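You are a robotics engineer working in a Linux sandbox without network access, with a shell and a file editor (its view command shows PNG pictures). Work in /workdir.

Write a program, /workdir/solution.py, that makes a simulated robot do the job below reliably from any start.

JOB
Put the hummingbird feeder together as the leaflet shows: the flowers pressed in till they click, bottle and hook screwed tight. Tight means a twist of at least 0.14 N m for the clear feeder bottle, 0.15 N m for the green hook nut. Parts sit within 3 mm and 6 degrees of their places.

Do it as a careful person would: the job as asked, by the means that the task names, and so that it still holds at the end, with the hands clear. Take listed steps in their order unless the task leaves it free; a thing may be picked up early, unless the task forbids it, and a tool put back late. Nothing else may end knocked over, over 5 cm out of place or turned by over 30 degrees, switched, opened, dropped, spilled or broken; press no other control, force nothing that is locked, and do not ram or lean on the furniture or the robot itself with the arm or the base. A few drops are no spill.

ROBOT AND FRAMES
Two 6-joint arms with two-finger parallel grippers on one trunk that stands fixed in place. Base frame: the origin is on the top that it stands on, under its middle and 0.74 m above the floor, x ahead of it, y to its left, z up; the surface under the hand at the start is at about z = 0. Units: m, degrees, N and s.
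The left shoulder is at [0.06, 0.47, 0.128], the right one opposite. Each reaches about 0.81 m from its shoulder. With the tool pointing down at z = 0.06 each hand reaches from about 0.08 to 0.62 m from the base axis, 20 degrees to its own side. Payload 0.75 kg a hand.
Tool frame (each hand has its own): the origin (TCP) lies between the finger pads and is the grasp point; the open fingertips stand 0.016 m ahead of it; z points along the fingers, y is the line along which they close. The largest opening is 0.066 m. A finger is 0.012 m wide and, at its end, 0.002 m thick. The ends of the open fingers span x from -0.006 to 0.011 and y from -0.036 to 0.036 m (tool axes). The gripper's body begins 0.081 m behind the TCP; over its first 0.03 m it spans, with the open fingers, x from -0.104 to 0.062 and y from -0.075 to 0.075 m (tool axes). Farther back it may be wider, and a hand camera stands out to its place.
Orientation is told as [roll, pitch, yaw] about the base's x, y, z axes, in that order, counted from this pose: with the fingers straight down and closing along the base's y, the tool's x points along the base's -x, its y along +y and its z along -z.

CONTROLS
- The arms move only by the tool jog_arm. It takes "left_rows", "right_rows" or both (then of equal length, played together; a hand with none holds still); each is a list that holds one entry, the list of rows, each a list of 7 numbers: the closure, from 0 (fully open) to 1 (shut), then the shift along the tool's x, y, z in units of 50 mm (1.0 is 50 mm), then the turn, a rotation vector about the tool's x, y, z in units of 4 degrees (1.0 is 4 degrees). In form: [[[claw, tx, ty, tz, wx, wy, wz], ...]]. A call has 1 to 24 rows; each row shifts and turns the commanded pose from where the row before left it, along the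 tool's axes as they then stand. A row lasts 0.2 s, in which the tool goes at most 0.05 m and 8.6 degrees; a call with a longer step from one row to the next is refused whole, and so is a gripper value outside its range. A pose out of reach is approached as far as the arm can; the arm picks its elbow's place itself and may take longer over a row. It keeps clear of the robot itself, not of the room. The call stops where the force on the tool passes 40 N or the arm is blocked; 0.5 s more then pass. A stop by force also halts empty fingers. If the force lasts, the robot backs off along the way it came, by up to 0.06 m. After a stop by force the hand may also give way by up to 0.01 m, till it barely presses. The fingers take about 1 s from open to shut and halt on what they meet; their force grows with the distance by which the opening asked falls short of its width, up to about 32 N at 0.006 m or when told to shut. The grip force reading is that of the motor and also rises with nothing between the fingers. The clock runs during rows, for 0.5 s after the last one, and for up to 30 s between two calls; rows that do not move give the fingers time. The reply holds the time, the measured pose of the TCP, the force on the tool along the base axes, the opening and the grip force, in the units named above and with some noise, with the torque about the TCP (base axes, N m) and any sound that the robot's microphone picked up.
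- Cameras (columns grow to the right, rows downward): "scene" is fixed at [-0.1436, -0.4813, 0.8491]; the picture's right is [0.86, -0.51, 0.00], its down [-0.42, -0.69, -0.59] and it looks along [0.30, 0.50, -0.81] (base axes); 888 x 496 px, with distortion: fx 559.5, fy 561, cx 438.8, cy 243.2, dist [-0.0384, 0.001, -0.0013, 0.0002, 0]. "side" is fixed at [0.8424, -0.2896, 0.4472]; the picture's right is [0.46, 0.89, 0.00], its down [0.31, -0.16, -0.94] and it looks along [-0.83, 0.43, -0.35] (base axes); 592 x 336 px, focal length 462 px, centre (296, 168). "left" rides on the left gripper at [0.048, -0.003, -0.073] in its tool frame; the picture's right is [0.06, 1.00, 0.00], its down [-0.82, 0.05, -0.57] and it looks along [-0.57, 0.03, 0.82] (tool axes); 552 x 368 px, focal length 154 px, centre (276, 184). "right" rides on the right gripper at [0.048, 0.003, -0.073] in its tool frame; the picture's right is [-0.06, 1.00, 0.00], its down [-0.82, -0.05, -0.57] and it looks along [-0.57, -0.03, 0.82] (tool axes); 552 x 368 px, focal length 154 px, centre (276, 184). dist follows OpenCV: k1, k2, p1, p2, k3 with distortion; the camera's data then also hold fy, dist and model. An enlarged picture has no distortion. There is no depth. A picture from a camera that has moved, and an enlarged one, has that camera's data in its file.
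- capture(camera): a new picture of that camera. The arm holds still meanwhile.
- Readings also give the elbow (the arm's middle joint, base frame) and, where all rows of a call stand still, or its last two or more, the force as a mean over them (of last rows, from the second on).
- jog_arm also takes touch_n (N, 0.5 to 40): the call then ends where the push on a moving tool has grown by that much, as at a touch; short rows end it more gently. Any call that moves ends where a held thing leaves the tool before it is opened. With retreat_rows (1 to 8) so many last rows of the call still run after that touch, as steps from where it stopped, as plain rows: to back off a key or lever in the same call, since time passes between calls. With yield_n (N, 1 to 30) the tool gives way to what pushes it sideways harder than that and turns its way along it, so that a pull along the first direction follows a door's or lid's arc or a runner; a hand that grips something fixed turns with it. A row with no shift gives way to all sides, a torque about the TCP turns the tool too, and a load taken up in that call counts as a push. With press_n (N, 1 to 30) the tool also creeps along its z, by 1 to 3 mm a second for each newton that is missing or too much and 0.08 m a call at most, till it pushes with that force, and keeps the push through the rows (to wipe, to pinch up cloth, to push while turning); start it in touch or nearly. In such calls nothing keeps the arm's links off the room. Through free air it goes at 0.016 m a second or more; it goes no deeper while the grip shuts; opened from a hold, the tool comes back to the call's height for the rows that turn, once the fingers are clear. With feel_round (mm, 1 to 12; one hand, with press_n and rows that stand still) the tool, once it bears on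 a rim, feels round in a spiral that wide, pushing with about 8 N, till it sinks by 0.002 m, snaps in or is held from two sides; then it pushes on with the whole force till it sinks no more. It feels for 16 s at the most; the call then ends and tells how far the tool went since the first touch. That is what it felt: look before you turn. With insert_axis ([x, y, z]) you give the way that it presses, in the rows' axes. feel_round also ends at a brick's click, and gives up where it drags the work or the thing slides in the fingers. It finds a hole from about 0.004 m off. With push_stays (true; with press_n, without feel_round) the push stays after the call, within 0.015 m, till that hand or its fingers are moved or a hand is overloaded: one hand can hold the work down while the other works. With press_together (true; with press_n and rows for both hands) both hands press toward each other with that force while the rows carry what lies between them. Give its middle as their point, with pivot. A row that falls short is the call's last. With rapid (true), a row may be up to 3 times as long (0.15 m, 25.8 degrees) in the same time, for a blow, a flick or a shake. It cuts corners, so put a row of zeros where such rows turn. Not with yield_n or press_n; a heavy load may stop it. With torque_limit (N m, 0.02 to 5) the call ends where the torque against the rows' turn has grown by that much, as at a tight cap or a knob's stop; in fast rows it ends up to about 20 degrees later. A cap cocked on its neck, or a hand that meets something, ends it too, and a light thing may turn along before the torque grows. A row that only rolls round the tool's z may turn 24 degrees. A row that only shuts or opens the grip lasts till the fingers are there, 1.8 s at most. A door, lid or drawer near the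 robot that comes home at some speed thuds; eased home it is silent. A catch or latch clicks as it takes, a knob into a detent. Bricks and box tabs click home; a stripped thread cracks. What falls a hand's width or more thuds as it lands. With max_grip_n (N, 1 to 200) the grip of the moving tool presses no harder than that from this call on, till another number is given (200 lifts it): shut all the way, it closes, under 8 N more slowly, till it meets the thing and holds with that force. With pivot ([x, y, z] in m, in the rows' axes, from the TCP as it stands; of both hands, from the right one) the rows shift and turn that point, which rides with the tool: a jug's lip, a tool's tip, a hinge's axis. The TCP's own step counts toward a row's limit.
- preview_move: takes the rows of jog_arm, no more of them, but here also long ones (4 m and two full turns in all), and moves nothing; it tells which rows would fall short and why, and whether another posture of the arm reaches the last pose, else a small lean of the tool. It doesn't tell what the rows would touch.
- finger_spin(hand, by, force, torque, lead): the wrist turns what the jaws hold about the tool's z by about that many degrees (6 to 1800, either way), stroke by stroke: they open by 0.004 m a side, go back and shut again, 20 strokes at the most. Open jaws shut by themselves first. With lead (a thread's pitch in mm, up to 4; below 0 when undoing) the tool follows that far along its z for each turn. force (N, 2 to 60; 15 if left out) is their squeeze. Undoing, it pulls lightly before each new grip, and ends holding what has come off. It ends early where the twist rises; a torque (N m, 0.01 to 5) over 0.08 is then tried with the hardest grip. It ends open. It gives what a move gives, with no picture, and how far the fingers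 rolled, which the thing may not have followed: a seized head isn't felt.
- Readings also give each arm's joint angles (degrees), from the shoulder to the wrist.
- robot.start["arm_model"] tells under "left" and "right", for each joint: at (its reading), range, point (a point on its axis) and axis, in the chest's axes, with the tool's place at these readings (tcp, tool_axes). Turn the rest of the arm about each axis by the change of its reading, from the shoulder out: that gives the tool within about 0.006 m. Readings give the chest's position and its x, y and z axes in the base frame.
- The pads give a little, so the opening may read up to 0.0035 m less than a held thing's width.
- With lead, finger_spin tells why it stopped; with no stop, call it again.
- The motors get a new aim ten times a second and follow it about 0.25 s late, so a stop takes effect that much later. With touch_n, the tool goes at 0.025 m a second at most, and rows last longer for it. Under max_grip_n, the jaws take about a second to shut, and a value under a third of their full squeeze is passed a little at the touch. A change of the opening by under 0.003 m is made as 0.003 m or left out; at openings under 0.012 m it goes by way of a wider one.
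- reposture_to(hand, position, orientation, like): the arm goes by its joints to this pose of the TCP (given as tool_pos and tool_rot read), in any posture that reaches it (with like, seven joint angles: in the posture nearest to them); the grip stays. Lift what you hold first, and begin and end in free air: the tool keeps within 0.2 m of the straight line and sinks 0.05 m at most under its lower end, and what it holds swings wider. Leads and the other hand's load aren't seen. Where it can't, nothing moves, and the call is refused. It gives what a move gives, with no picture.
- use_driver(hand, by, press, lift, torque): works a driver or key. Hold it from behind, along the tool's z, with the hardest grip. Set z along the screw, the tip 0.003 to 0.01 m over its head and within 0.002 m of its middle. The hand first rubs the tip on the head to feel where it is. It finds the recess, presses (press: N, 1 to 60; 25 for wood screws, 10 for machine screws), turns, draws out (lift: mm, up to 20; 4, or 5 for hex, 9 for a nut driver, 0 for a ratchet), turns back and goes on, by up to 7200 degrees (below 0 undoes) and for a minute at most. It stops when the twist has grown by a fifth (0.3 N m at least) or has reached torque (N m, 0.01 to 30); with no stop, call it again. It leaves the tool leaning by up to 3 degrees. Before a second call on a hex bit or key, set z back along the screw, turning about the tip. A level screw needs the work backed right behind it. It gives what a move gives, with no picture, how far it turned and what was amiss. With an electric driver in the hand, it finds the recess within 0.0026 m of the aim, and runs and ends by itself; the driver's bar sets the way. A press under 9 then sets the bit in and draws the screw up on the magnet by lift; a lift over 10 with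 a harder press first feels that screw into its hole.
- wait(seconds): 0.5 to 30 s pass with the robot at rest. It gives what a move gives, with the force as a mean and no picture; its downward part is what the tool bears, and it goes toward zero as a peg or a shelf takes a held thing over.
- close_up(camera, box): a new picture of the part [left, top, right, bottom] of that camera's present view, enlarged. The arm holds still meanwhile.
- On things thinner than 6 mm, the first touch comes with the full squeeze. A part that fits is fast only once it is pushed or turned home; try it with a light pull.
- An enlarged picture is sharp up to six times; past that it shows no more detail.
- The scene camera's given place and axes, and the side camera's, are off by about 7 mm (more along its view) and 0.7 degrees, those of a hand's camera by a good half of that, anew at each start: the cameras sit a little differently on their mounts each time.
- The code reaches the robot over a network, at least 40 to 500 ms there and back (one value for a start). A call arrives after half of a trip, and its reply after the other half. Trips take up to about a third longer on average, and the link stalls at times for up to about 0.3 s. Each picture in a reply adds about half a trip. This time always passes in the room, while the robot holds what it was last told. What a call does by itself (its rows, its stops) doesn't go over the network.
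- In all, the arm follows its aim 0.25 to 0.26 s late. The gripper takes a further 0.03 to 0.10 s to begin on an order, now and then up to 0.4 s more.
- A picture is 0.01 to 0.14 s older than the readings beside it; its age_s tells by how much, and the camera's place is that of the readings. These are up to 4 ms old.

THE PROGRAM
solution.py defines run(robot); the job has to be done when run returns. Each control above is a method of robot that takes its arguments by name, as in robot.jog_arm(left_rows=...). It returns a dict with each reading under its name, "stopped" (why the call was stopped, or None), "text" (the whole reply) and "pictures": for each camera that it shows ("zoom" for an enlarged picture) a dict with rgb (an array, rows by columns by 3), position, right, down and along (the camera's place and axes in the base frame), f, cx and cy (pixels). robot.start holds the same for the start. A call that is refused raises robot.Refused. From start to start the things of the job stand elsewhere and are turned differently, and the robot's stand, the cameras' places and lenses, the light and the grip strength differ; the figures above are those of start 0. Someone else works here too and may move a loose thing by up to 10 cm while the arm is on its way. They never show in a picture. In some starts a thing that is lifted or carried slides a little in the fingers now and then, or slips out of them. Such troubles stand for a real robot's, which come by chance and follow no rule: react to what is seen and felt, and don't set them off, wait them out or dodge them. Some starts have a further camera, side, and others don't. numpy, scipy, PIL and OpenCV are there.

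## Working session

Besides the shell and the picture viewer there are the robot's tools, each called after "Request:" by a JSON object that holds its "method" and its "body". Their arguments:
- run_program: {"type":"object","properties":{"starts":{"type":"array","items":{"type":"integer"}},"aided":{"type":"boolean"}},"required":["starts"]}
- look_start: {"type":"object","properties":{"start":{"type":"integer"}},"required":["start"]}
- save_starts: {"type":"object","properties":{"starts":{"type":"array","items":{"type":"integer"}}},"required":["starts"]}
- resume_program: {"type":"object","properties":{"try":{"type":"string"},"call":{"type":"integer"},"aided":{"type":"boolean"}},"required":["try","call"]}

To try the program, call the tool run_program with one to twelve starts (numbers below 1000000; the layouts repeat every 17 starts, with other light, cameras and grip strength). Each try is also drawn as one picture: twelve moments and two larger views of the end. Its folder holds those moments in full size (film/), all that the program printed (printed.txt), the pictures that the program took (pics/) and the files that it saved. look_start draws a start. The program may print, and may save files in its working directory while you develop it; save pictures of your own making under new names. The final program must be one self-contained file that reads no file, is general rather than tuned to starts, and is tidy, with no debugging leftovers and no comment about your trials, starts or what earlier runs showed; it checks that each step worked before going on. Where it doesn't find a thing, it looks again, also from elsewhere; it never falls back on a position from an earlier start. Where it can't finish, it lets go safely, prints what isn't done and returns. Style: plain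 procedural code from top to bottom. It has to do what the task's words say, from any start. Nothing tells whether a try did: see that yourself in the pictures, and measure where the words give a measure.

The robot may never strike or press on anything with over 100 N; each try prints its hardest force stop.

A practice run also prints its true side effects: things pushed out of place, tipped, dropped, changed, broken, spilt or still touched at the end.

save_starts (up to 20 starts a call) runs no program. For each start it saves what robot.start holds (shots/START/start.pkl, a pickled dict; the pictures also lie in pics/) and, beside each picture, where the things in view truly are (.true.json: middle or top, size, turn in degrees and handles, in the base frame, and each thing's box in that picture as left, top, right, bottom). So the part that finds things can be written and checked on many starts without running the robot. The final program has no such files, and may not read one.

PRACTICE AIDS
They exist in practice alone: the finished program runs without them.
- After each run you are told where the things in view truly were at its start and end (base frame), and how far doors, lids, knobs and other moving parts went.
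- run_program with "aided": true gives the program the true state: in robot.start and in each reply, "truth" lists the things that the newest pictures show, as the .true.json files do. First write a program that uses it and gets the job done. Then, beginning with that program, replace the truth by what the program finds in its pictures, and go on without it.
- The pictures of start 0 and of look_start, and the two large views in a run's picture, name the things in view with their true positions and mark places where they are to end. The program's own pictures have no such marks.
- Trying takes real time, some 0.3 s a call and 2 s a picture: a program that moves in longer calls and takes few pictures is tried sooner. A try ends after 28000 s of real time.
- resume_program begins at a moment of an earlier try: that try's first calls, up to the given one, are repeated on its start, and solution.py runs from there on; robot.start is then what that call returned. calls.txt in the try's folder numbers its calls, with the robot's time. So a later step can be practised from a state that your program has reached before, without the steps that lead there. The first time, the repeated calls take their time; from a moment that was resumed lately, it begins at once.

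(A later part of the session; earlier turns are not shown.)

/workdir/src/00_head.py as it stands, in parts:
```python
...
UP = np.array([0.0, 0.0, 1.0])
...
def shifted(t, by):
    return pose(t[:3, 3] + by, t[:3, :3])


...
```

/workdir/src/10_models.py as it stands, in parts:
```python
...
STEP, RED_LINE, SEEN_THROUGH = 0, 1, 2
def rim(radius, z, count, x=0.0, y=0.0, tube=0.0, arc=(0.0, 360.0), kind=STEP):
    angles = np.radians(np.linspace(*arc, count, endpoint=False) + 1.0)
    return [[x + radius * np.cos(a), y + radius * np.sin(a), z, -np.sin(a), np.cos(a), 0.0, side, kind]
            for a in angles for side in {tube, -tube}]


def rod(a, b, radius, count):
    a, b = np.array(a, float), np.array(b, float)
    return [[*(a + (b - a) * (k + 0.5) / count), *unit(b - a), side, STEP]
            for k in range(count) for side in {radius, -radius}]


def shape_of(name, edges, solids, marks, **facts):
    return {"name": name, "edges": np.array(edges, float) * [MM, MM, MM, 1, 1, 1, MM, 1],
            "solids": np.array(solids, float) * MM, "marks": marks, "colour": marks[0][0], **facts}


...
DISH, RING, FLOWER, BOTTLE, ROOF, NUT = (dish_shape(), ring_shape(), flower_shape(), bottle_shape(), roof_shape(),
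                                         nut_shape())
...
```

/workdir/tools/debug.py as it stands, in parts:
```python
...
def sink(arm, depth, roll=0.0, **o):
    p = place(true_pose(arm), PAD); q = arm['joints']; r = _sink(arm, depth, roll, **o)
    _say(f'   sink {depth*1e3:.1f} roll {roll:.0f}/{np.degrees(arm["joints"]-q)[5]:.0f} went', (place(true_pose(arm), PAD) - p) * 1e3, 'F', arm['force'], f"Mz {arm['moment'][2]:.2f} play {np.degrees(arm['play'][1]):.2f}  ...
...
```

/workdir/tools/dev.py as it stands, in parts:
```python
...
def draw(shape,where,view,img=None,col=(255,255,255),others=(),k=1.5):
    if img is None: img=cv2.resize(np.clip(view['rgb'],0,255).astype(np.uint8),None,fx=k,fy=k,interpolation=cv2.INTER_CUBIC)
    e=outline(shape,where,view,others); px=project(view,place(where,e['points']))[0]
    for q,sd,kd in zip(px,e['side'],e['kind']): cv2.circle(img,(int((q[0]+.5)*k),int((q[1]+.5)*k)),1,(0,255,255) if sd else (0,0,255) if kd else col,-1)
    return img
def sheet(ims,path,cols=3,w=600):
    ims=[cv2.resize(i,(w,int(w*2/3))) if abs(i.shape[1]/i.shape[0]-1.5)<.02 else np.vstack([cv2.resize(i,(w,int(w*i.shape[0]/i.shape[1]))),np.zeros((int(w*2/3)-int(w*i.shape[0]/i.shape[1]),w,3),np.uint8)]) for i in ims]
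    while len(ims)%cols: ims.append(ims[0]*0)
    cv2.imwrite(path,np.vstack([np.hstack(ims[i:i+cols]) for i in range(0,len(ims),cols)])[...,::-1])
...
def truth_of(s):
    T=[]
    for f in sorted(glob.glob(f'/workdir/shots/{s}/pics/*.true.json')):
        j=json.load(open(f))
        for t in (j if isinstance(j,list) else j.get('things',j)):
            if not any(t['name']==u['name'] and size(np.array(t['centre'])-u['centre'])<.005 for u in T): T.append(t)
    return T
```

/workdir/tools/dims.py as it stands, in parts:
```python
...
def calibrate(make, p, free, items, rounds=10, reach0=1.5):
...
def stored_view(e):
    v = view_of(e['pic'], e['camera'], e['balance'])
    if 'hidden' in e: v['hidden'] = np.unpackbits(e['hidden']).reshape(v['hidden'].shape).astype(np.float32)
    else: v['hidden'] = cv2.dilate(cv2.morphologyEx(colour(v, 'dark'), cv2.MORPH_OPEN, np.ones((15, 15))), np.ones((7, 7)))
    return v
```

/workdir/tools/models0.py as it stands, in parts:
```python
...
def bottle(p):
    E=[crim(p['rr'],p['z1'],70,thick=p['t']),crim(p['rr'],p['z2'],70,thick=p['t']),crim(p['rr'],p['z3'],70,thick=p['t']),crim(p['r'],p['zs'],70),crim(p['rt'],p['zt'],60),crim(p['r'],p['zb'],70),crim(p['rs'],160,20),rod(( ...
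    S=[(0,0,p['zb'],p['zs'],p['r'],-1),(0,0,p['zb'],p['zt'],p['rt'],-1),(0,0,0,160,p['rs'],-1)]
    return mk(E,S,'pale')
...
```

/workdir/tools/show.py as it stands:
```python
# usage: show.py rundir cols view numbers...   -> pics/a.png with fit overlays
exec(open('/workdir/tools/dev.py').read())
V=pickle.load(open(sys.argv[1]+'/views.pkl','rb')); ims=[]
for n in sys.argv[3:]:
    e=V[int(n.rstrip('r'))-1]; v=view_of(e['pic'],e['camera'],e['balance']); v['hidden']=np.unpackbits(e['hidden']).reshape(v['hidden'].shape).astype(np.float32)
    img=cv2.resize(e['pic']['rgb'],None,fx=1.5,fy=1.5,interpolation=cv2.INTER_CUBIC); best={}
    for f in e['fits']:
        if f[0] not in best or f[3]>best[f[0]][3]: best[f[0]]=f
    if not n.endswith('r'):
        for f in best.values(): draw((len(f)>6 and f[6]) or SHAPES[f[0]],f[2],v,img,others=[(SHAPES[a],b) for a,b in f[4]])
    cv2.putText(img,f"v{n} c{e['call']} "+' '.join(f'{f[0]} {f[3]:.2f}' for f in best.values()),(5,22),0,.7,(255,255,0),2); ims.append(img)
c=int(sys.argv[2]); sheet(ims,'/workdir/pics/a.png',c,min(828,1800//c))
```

```bash
cd /workdir && cat > tools/lg.sh <<'EOF'
#!/bin/bash
# usage: lg.sh rundir from-pattern [grep pattern]
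sed -n "/$2/,\$p" /workdir/runs/$1/log.txt | grep -E "${3:-== put|OFF|CALL|trim|!!|sink}" | sed -e 's/ offsets.*//' -e 's/CALL jog_arm//' -e 's/  */ /g' -e 's/; the commanded pose is now the measured one//' | cut -c1-${W:-160}
EOF
chmod +x tools/lg.sh; W=200 tools/lg.sh 012_start0 put_bottle "== put|OFF|CALL|!!|sink|fit bottle" | grep -v "stopped: None" | head -110; python3 tools/show.py runs/012_start0 3 2 3 8 12 20 31
```

```text
[285 0s] == put_bottle right
[288 440s] v2 fit bottle 0.80 moved [-7. 1.2 -1.9] [-0.3 -0. 0.2] at [ 46.4 -247. 4.1] tilt 0.3
[288 440s] v2 fit bottle 0.80 moved [-7.1 1.2 -1.9] [-0.3 0. 0.2] at [ 46.3 -247. 4.1] tilt 0.3
[290 445s] v3 fit bottle 0.85 moved [ 0.1 0.2 -0.3] [-0.2 0.2 3.7] at [ 46.3 -245.1 5.4] tilt 0.2
[292 450s] v4 fit bottle 0.71 moved [1.7 0.6 1.5] [ 0.1 -0.3 -0.3] at [ 48.2 -244. 7.2] tilt 0.2
[295 454s] v5 fit bottle 0.81 moved [-1.3 0. -1. ] [0.1 0.2 1.4] at [ 46.6 -244.6 5.6] tilt 0.0
[298 459s] v6 fit bottle 0.78 moved [ 0.6 0.3 -0.4] [-0. 0. 1.8] at [ 47.3 -244.3 5.4] tilt 0.1
[301 464s] v7 fit bottle 0.74 moved [1.2 0.1 0.1] [-0.2 -0.2 -0.7] at [ 48.5 -244.2 5.7] tilt 0.2
[306 471s] v8 fit bottle 0.73 moved [ 0. 0.1 -0.2] [-0.1 -0. 0.2] at [ 48.5 -243.9 5.6] tilt 0.3
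[314 484s] v9 fit bottle 0.73 moved [ 0.4 -0.2 0.4] [-1.1 0.2 0. ] at [ 48.5 -245.2 29.7] tilt 1.3
[316 488s] v10 fit bottle 0.68 moved [ 0.2 -0.2 -0.1] [-0.1 -0.1 -0.1] at [156.5 16.7 59.5] tilt 0.9
[316 488s] OFF [ 2.1 -1.8 29.2] rel tilt 1.2
[319 492s] v11 fit bottle 0.71 moved [0. 0. 0.] [ 0. -0. -0.1] at [154.4 17.6 50.9] tilt 0.7
[319 492s] OFF [-0.5 -0.6 23.7] rel tilt 0.7
[323 498s] v12 fit bottle 0.71 moved [-0. 0.1 0. ] [ 0.1 0. -0.1] at [155.2 18.1 43.4] tilt 0.3
[323 498s] OFF [ 0.2 0.2 16.4] rel tilt 0.3
[324 502s] sink 6.0 roll 0/0 went [-0.1 -0. -4.5] F [-0.2 -1. -0.1] Mz -0.01 play 1.24 w 49.7
[325 502s] v13 fit bottle 0.70 moved [ 0.1 -0. -0. ] [-0. -0. -0.1] at [155.2 17.6 38.4] tilt 0.3
[325 502s] OFF [ 0.3 -0.2 11.7] rel tilt 0.3
[326 504s] sink 4.0 roll 0/0 went [-0.3 0.3 -0.1] F [ 0. -0.4 0.3] Mz 0.00 play 1.14 w 49.7
[327 504s] v14 fit bottle 0.69 moved [-0. 0. -0.] [ 0. -0. -0.1] at [154.7 17.6 38.1] tilt 0.3
[327 504s] OFF [-0.1 -0.2 11.1] rel tilt 0.4
[328 507s] sink 5.0 roll 0/0 went [-0.6 0.4 -2.5] F [-0. -1.7 -0.4] Mz 0.04 play 1.01 w 49.7
[329 507s] v15 fit bottle 0.71 moved [ 0. -0. 0.] [-0. -0. -0.1] at [154.6 17.2 35.6] tilt 0.5
[329 507s] OFF [-0.6 -0.8 8.7] rel tilt 0.6
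[330 509s] sink 6.0 roll 0/0 went [-0. 0.3 -2.7] F [0.4 0. 0.9] Mz 0.02 play 1.14 w 49.7
[331 509s] v16 fit bottle 0.70 moved [ 0.1 0. -0. ] [ 0. -0. -0.1] at [155. 17. 32.9] tilt 0.7
[331 509s] OFF [-0.1 -0.8 6.1] rel tilt 0.8
[332 512s] sink 7.0 roll 45/44 went [-0.9 -0.7 -3.2] F [-0. -1.8 3.9] Mz 0.01 play 0.95 w 49.4
[333 515s] sink 7.0 roll 45/45 went [-2.2 1.9 -1.9] F [ 0.2 -1.6 9.6] Mz 0.03 play 1.27 w 49.4
[334 515s] v17 fit bottle 0.63 moved [ 1.5 -3.3 0.8] [-1.9 -0.9 0.2] at [153.2 18.2 28.8] tilt 0.6
[334 515s] OFF [-0.4 0.3 2.1] rel tilt 0.4
[335 519s] sink 7.0 roll 45/45 went [-0.3 2.4 -0.7] F [-0.3 -4.5 10.9] Mz 0.06 play 1.46 w 49.4
[336 521s] sink 7.0 roll 45/45 went [ 0.3 2.7 -0.3] F [-1.1 -6.3 12.1] Mz 0.02 play 1.41 w 49.4
[337 521s] v18 fit bottle 0.66 moved [ 0.1 -4. 0.3] [-2.3 -0.1 0.3] at [152.9 21.4 28.1] tilt 0.5
[337 521s] OFF [-0.2 0.4 1.4] rel tilt 0.3
[338 521s] v19 fit bottle 0.61 moved [-0.1 -0.2 0.1] [-0.1 0.1 0. ] at [153. 21.3 28.2] tilt 0.5
[338 521s] OFF [-0.3 0.1 1.3] rel tilt 0.3
[339 525s] sink 0.1 roll 0/0 went [0. 0.1 0.1] F [-0.6 -3. 7.9] Mz 0.02 play 0.89 w 49.4
[344 538s] v20 fit bottle 0.50 moved [2.1 0.2 2.9] [ 0.3 -1.3 -0.1] at [154.9 21.2 22.4] tilt 1.3
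[344 538s] v20 fit bottle 0.70 moved [-0.2 -0.3 0.8] [-0.8 0.5 0. ] at [155.2 21.3 28.6] tilt 0.5
[344 538s] OFF [0.1 0.3 1.3] rel tilt 0.5
[345 542s] sink 7.0 roll 45/45 went [ 1.1 0.1 -0.7] F [-0.6 -0.2 9.9] Mz 0.04 play 1.38 w 50.2
[346 544s] sink 7.0 roll 45/45 went [ 0.5 -1.3 -0.5] F [ 0.4 -1.1 11.2] Mz 0.02 play 1.41 w 50.2
[347 544s] v21 fit bottle 0.62 moved [-0.9 -1.1 0.3] [-0.7 0.5 -0.2] at [157.6 19.6 27.6] tilt 0.6
[347 544s] OFF [ 0.3 -0.2 0.1] rel tilt 0.7
[348 548s] sink 7.0 roll 45/45 went [-0.6 -0.4 -0.4] F [ 0.8 0.4 12.7] Mz 0.03 play 1.37 w 50.2
[349 550s] sink 7.0 roll 45/45 went [-0.2 -0.3 -0.8] F [ 1.4 0.1 14.4] Mz 0.03 play 1.55 w 50.2
[350 550s] v22 fit bottle 0.60 moved [-1. -1. 0.2] [-0.7 0.6 -0.2] at [156.7 18.7 26.5] tilt 0.5
[350 550s] OFF [-0.2 -0.2 -0.3] rel tilt 0.5
[351 554s] sink 7.0 roll 45/45 went [-0.1 0.8 -0.6] F [ 1. -2. 15.2] Mz 0.05 play 1.48 w 50.2
[352 557s] sink 7.0 roll 45/45 went [-0.2 2. -0.5] F [ 0. -5.1 15.7] Mz 0.03 play 1.57 w 50.2
[353 557s] v23 fit bottle 0.51 moved [-1. -0.9 0.3] [-0.6 0.6 0. ] at [156.2 21.6 25.9] tilt 0.5
[353 557s] v23 fit bottle 0.52 moved [-0.5 -0.2 0.1] [-0.1 0.3 -0.2] at [156.1 21.5 25.8] tilt 0.5
[353 557s] OFF [-0.5 0.1 -1.2] rel tilt 0.8
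[354 560s] sink 7.0 roll 45/45 went [ 0.3 1.4 -0.6] F [-1.1 -6.9 16. ] Mz 0.00 play 1.69 w 50.2
[355 560s] v24 fit bottle 0.54 moved [-0.2 -0.4 0.3] [-0.3 0.1 0. ] at [156.4 23.6 25.5] tilt 0.4
[355 560s] v24 fit bottle 0.55 moved [-0.4 0.2 0.5] [-0.1 0.1 0. ] at [156.3 23.6 25.5] tilt 0.4
[355 560s] OFF [-0.2 0.5 -1.1] rel tilt 0.5
[356 563s] sink 0.1 roll 0/0 went [-0.1 0.2 -0.1] F [-0. -1. 14.7] Mz 0.05 play 0.89 w 50.2
[361 577s] v25 fit bottle 0.34 moved [ 0.5 -0.5 -0.4] [-0.5 0.3 0. ] at [157. 20.6 14.4] tilt 0.9
[361 577s] v25 fit bottle 0.61 moved [-0.1 -0.2 0.6] [-0.7 0.4 0. ] at [157.4 23.8 25.9] tilt 0.6
[361 577s] OFF [ 0.3 0.3 -1.2] rel tilt 0.7
[362 580s] sink 7.0 roll 45/45 went [-0.6 0. -0.9] F [-1.1 -4. 12.2] Mz 0.04 play 1.34 w 50.2
[363 583s] sink 7.0 roll 45/45 went [-0.5 -1.1 -0.2] F [-0. -1.5 14.7] Mz 0.05 play 1.37 w 50.4
[364 583s] v26 fit bottle 0.56 moved [-1.1 1. 0.2] [0.8 0.8 0.1] at [157.9 19.6 25.5] tilt 1.1
[364 583s] OFF [ 0.5 -0.6 -2.2] rel tilt 1.1
[365 586s] sink 7.0 roll 45/45 went [-1.2 -0.5 -0.1] F [ 0.3 0.8 17.6] Mz 0.03 play 1.53 w 50.2
[366 589s] sink 7.0 roll 45/45 went [-0.3 0.4 0.4] F [-0.1 -3. 16.1] Mz 0.05 play 1.54 w 50.2
[367 589s] v27 fit bottle 0.54 moved [0.2 0.1 0. ] [ 0.1 -0.1 0.1] at [154.5 16.7 25.5] tilt 2.2
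[367 589s] v27 fit bottle 0.54 moved [-0.2 -0.4 -0.2] [-0.4 0.3 0.1] at [154.6 16.7 25.5] tilt 2.2
[367 589s] OFF [-0.1 -0.9 -2.7] rel tilt 1.8
[368 592s] sink 7.0 roll 45/45 went [ 0.9 1.4 -0. ] F [-0.3 -4. 17.1] Mz 0.10 play 1.59 w 50.2
[369 596s] sink 7.0 roll 45/44 went [-16.6 5.8 0. ] F [-3.8 -1.4 15.5] Mz 0.19 play 1.53 w 50.2
[370 596s] v28 fit bottle 0.60 moved [-0.1 -0. -0. ] [ 0. 0.1 -0. ] at [134.8 26.4 24.7] tilt 2.3
[370 596s] OFF [-0.6 -0.2 -3.2] rel tilt 1.0
[371 602s] sink 7.0 roll 45/45 went [ 8. 0.4 -2.6] F [-0.9 2.7 16.8] Mz 0.21 play 1.39 w 49.9
[372 602s] v29 fit bottle 0.61 moved [1. 2.5 0.7] [ 1.5 -0.9 -0.2] at [145.4 32.2 22.7] tilt 0.6
[372 602s] OFF [-0.4 -0.1 -3.7] rel tilt 0.8
[373 606s] sink 0.1 roll 0/0 went [-0.1 -0.6 -0. ] F [-1.2 0.9 14.5] Mz 0.14 play 1.06 w 49.9
[378 620s] v30 fit bottle 0.42 moved [0.2 1.3 0.8] [-0.1 -0.1 0. ] at [153.9 32.5 21.1] tilt 0.6
[378 620s] v30 fit bottle 0.29 moved [-0.3 0.3 -0.1] [-0.2 0.2 0.1] at [152.7 30.3 20.4] tilt 4.5
[378 620s] OFF [ 0. 5. -7.] rel tilt 0.8
[379 623s] {'torque_limit': 0.2} stopped: stopped in row 3 (right hand): the torque grew by the amount asked F [-0.1, -0.9, -1.7] M [0.08, -0.04, 0.02] w 0.0502 | stopped in row 3 (right hand): the to
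[379 623s] sink 7.0 roll 45/2 went [-0.9 -1.3 0.4] F [-0.1 -0.9 -1.7] Mz 0.02 play 0.00 w 50.2
[380 623s] v31 fit bottle 0.39 moved [ 0.3 -0.3 -0.1] [-0.1 -0.1 0. ] at [152.7 30.6 20.7] tilt 0.5
[380 623s] v31 fit bottle 0.26 moved [-0.5 -0.3 -0.1] [-1. 0.7 0.2] at [151.3 28.9 20.1] tilt 4.2
[380 623s] !! TROUBLE in put_bottle the bottle is no longer in the hand
 off = _check(cell, arm, seat, point); _say(' OFF', off * 1e3, f"rel tilt {angle_between(held_parts(arm)[0][1][:3,2], cell['at']['dish'][:3,2]):.1f}", 'offsets', np.degrees(arm['offsets'])); return of
```

View /workdir/pics/a.png

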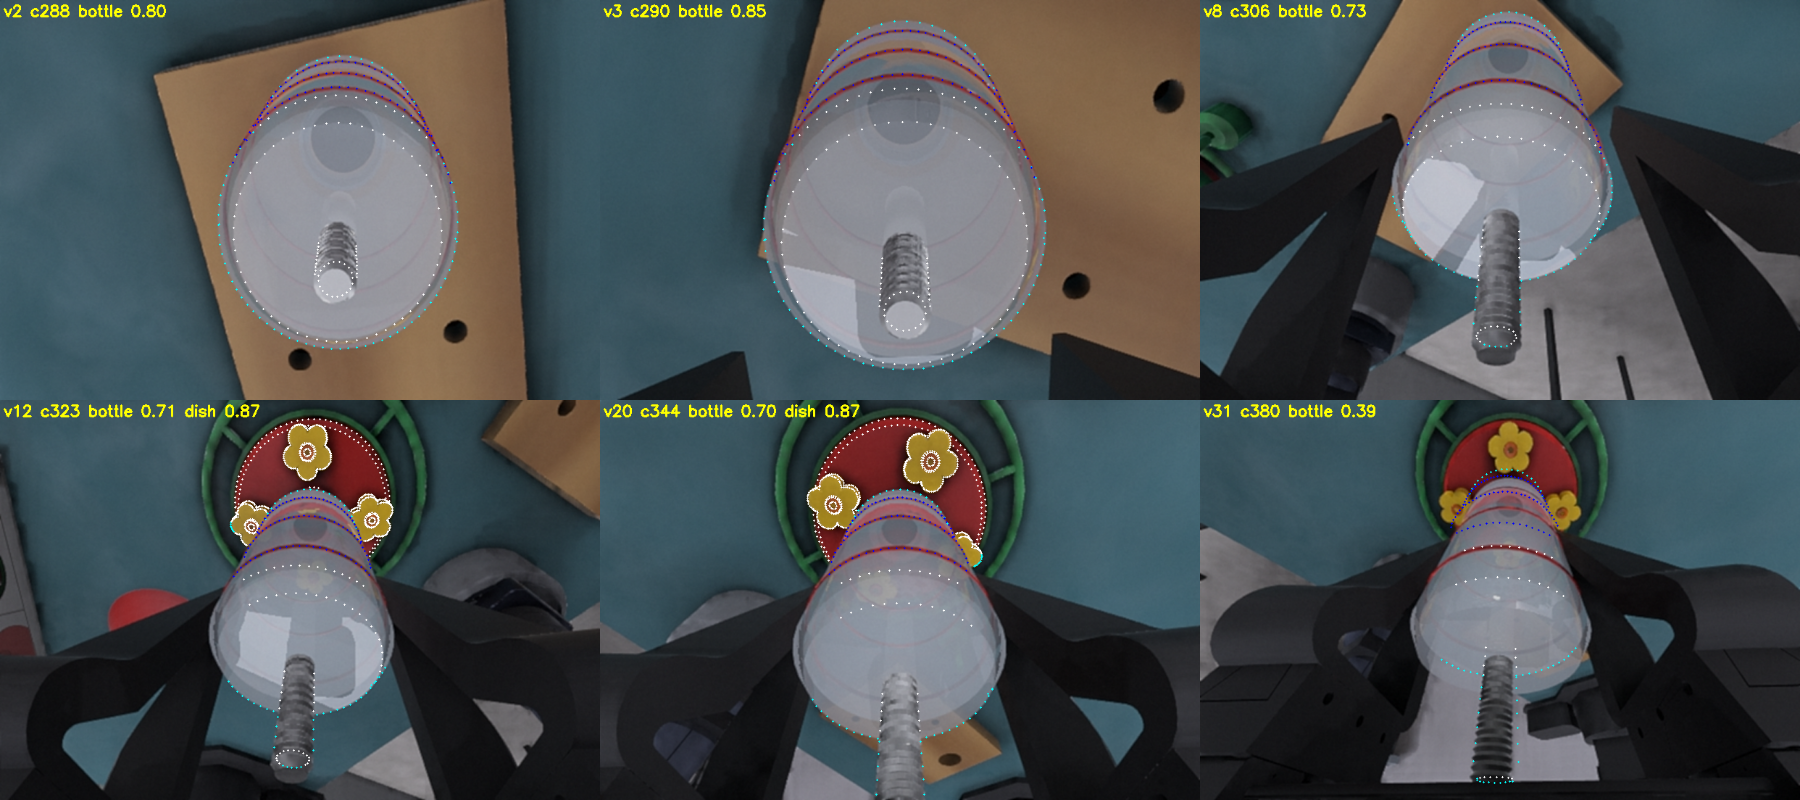

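```bash
cd /workdir
python3 - <<'EOF'
import pickle,numpy as np
np.set_printoptions(precision=2,suppress=True,linewidth=200)
L=pickle.load(open('/workdir/runs/010_start0/log.pkl','rb'))
n=len(L)//2
for half in (0,1):
    S=L[half*n:(half+1)*n]
    u=np.degrees([e['aim']-e['q'] for e in S])[:,:5]; F=np.array([np.r_[e['Fm'],e['M']] for e in S]); J=S[0]['J']
    A=np.c_[u,np.ones(len(u))]; X=np.linalg.lstsq(A,F,rcond=None)[0]
    print('F,M per deg of lag (rows=joints)\n',X[:5],'\nresid',(F-A@X).std(0)); print('tau=J^T[F,M] per deg\n',X[:5]@J[:,:5]); print('J\n',J[:3,:5])
EOF
```

```text
F,M per deg of lag (rows=joints)
 [[ 0.91  2.74  0.78 -0.18  0.04  0.01]
 [-0.72 -3.29  0.5   0.03  0.02 -0.  ]
 [ 0.94  3.19  1.39  0.02 -0.01  0.01]
 [ 0.55  1.21  0.53 -0.09 -0.03  0.02]
 [ 1.54  6.46  1.52  0.01 -0.04  0.01]] 
resid [0.29 0.91 0.39 0.05 0.03 0.02]
tau=J^T[F,M] per deg
 [[-0.13 -0.28 -0.78 -0.06 -0.39]
 [-0.01 -0.18  0.69  0.03  0.65]
 [-0.1  -0.79 -1.27 -0.06 -0.68]
 [-0.11 -0.21 -0.4  -0.11 -0.17]
 [-0.04 -0.95 -2.15 -0.06 -1.34]]
J
 [[-0.48 -0.01 -0.05 -0.19 -0.04]
 [ 0.11 -0.02 -0.25  0.04 -0.2 ]
 [ 0.   -0.5  -0.29 -0.    0.  ]]
F,M per deg of lag (rows=joints)
 [[ 0.25  0.72  0.41 -0.06  0.03  0.06]
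 [-0.66 -3.05 -0.19  0.    0.01  0.  ]
 [ 0.53  4.5   2.8  -0.05  0.03 -0.  ]
 [-1.08 -5.12 -2.77  0.15 -0.09  0.01]
 [ 1.16  7.01  3.32 -0.03  0.03 -0.01]] 
resid [0.35 1.14 0.68 0.06 0.03 0.02]
tau=J^T[F,M] per deg
 [[ 0.01 -0.07 -0.19  0.01 -0.09]
 [ 0.01 -0.17  0.58  0.01  0.62]
 [ 0.19 -0.91 -1.55  0.1  -0.85]
 [ 0.01  0.73  1.56 -0.06  0.89]
 [ 0.13 -0.97 -2.17  0.08 -1.39]]
J
 [[-0.47  0.02 -0.03 -0.19 -0.04]
 [ 0.1   0.08 -0.17  0.04 -0.2 ]
 [ 0.   -0.48 -0.3   0.   -0.  ]]
```

```bash
cd /workdir && cat > /tmp/cb.py <<'EOF'
exec(open('/workdir/tools/dims.py').read())
def make(p):
    edges = (rim(p['R'], p['zs'], 80) + rim(p['rt'], p['zt'], 60) + rim(p['R'], p['zb'], 50) + rim(p['rp'], 160, 20)
             + rod((0, 0, 35), (0, 0, 122), p['R'], 25) + rod((0, 0, 142), (0, 0, 158), p['rs'], 10) + rim(p['rn'], p['zn'], 40, kind=SEEN_THROUGH))
    for z in (p['l1'], p['l2'], p['l3']): edges += rim(p['rl'], z, 90, kind=RED_LINE)
    solids = [(0, 0, p['zb'], p['zs'], p['R'], -1), (0, 0, 22, p['zt'], p['rt'], -1), (0, 0, 0, 30, 14, -1), (0, 0, 0, 160, p['rs'], -1)]
    return {**BOTTLE, **shape_of('bottle', edges, solids, BOTTLE['marks'])}
P = dict(R=26, zs=125, rt=22, zt=131, zb=32.5, rp=3.1, rs=3.95, l1=52.5, l2=82.5, l3=112.5, rl=26.2, rn=11, zn=3)
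V = pickle.load(open('runs/012_start0/views.pkl', 'rb')); items = []
for n in (2, 3, 4, 5, 6, 7, 8, 9, 12, 16, 20):
    e = V[n - 1]; w = shifted(max((f for f in e['fits'] if f[0] == 'bottle'), key=lambda f: f[3])[2], UP * .0025)
    items.append(dict(view=stored_view(e), where=w, prior=w, slack=(.01, .01, .005, 1, 1, 5), n=n))
p = calibrate(make, P, [k for k in P if k != 'R'], items, 12, 2.5)
for e in items: print(e['n'], round(e['share'], 2), e['where'][:3, 3] * 1e3, np.degrees(e['where'][:2, 2]))
sheet([draw(make(p), e['where'], e['view']) for e in items if e['n'] in (3, 4, 8, 12)], 'pics/a.png', 2, 828)
import glob; print([ (t['name'],t.get('size'),t.get('foot_top_z')) for t in truth_of(0) if 'leaf' not in t['name']])
EOF
python3 /tmp/cb.py
```

```text
{'R': 26.0, 'zs': 124.22, 'rt': 21.99, 'zt': 130.2, 'zb': 33.64, 'rp': 2.99, 'rs': 3.92, 'l1': 54.92, 'l2': 84.04, 'l3': 113.36, 'rl': 26.15, 'rn': 10.54, 'zn': 2.84}
sd [0.26 0.09 0.2  1.51 0.09 0.07 0.91 0.58 0.44 0.09 0.11 1.25]
2 0.84 [  46.18 -247.41    7.5 ] [0.07 0.44]
3 0.87 [  46.01 -245.27    8.97] [0.22 0.25]
4 0.8 [  48.71 -245.     11.38] [-0.23  0.08]
5 0.86 [  46.85 -244.98    9.03] [-0.01  0.09]
6 0.82 [  47.53 -244.69    8.76] [-0.01  0.09]
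7 0.78 [  48.86 -244.49    9.08] [-0.14  0.15]
8 0.78 [  48.84 -244.12    9.02] [-0.16  0.09]
9 0.78 [  48.73 -245.39   33.13] [0.46 1.18]
12 0.73 [155.23  17.69  46.86] [-0.09 -0.29]
16 0.72 [154.96  16.74  36.46] [-0.29  0.44]
20 0.68 [155.32  21.35  32.1 ] [-0.11 -0.22]
[('red feeder dish', [0.116, 0.116, 0.04], [0.0, 0.04]), ('green perch ring', [0.165, 0.165, 0.015], [-0.001, 0.014]), ('red feeder roof', [0.124, 0.122, 0.034], [0.0, 0.034]), ('yellow feeder flower', [0.026, 0.027, 0.017], [0.01, 0.027]), ('yellow feeder flower', [0.026, 0.027, 0.017], [0.01, 0.027]), ('yellow feeder flower', [0.026, 0.027, 0.017], [0.01, 0.027]), ('yellow feeder flower', [0.026, 0.027, 0.017], [0.01, 0.027]), ('clear feeder bottle', [0.052, 0.052, 0.16], [0.006, 0.166]), ('green hook nut', [0.028, 0.025, 0.052], [0.0, 0.052]), ('drying board', [0.19, 0.11, 0.018], [0.0, 0.018])]
```

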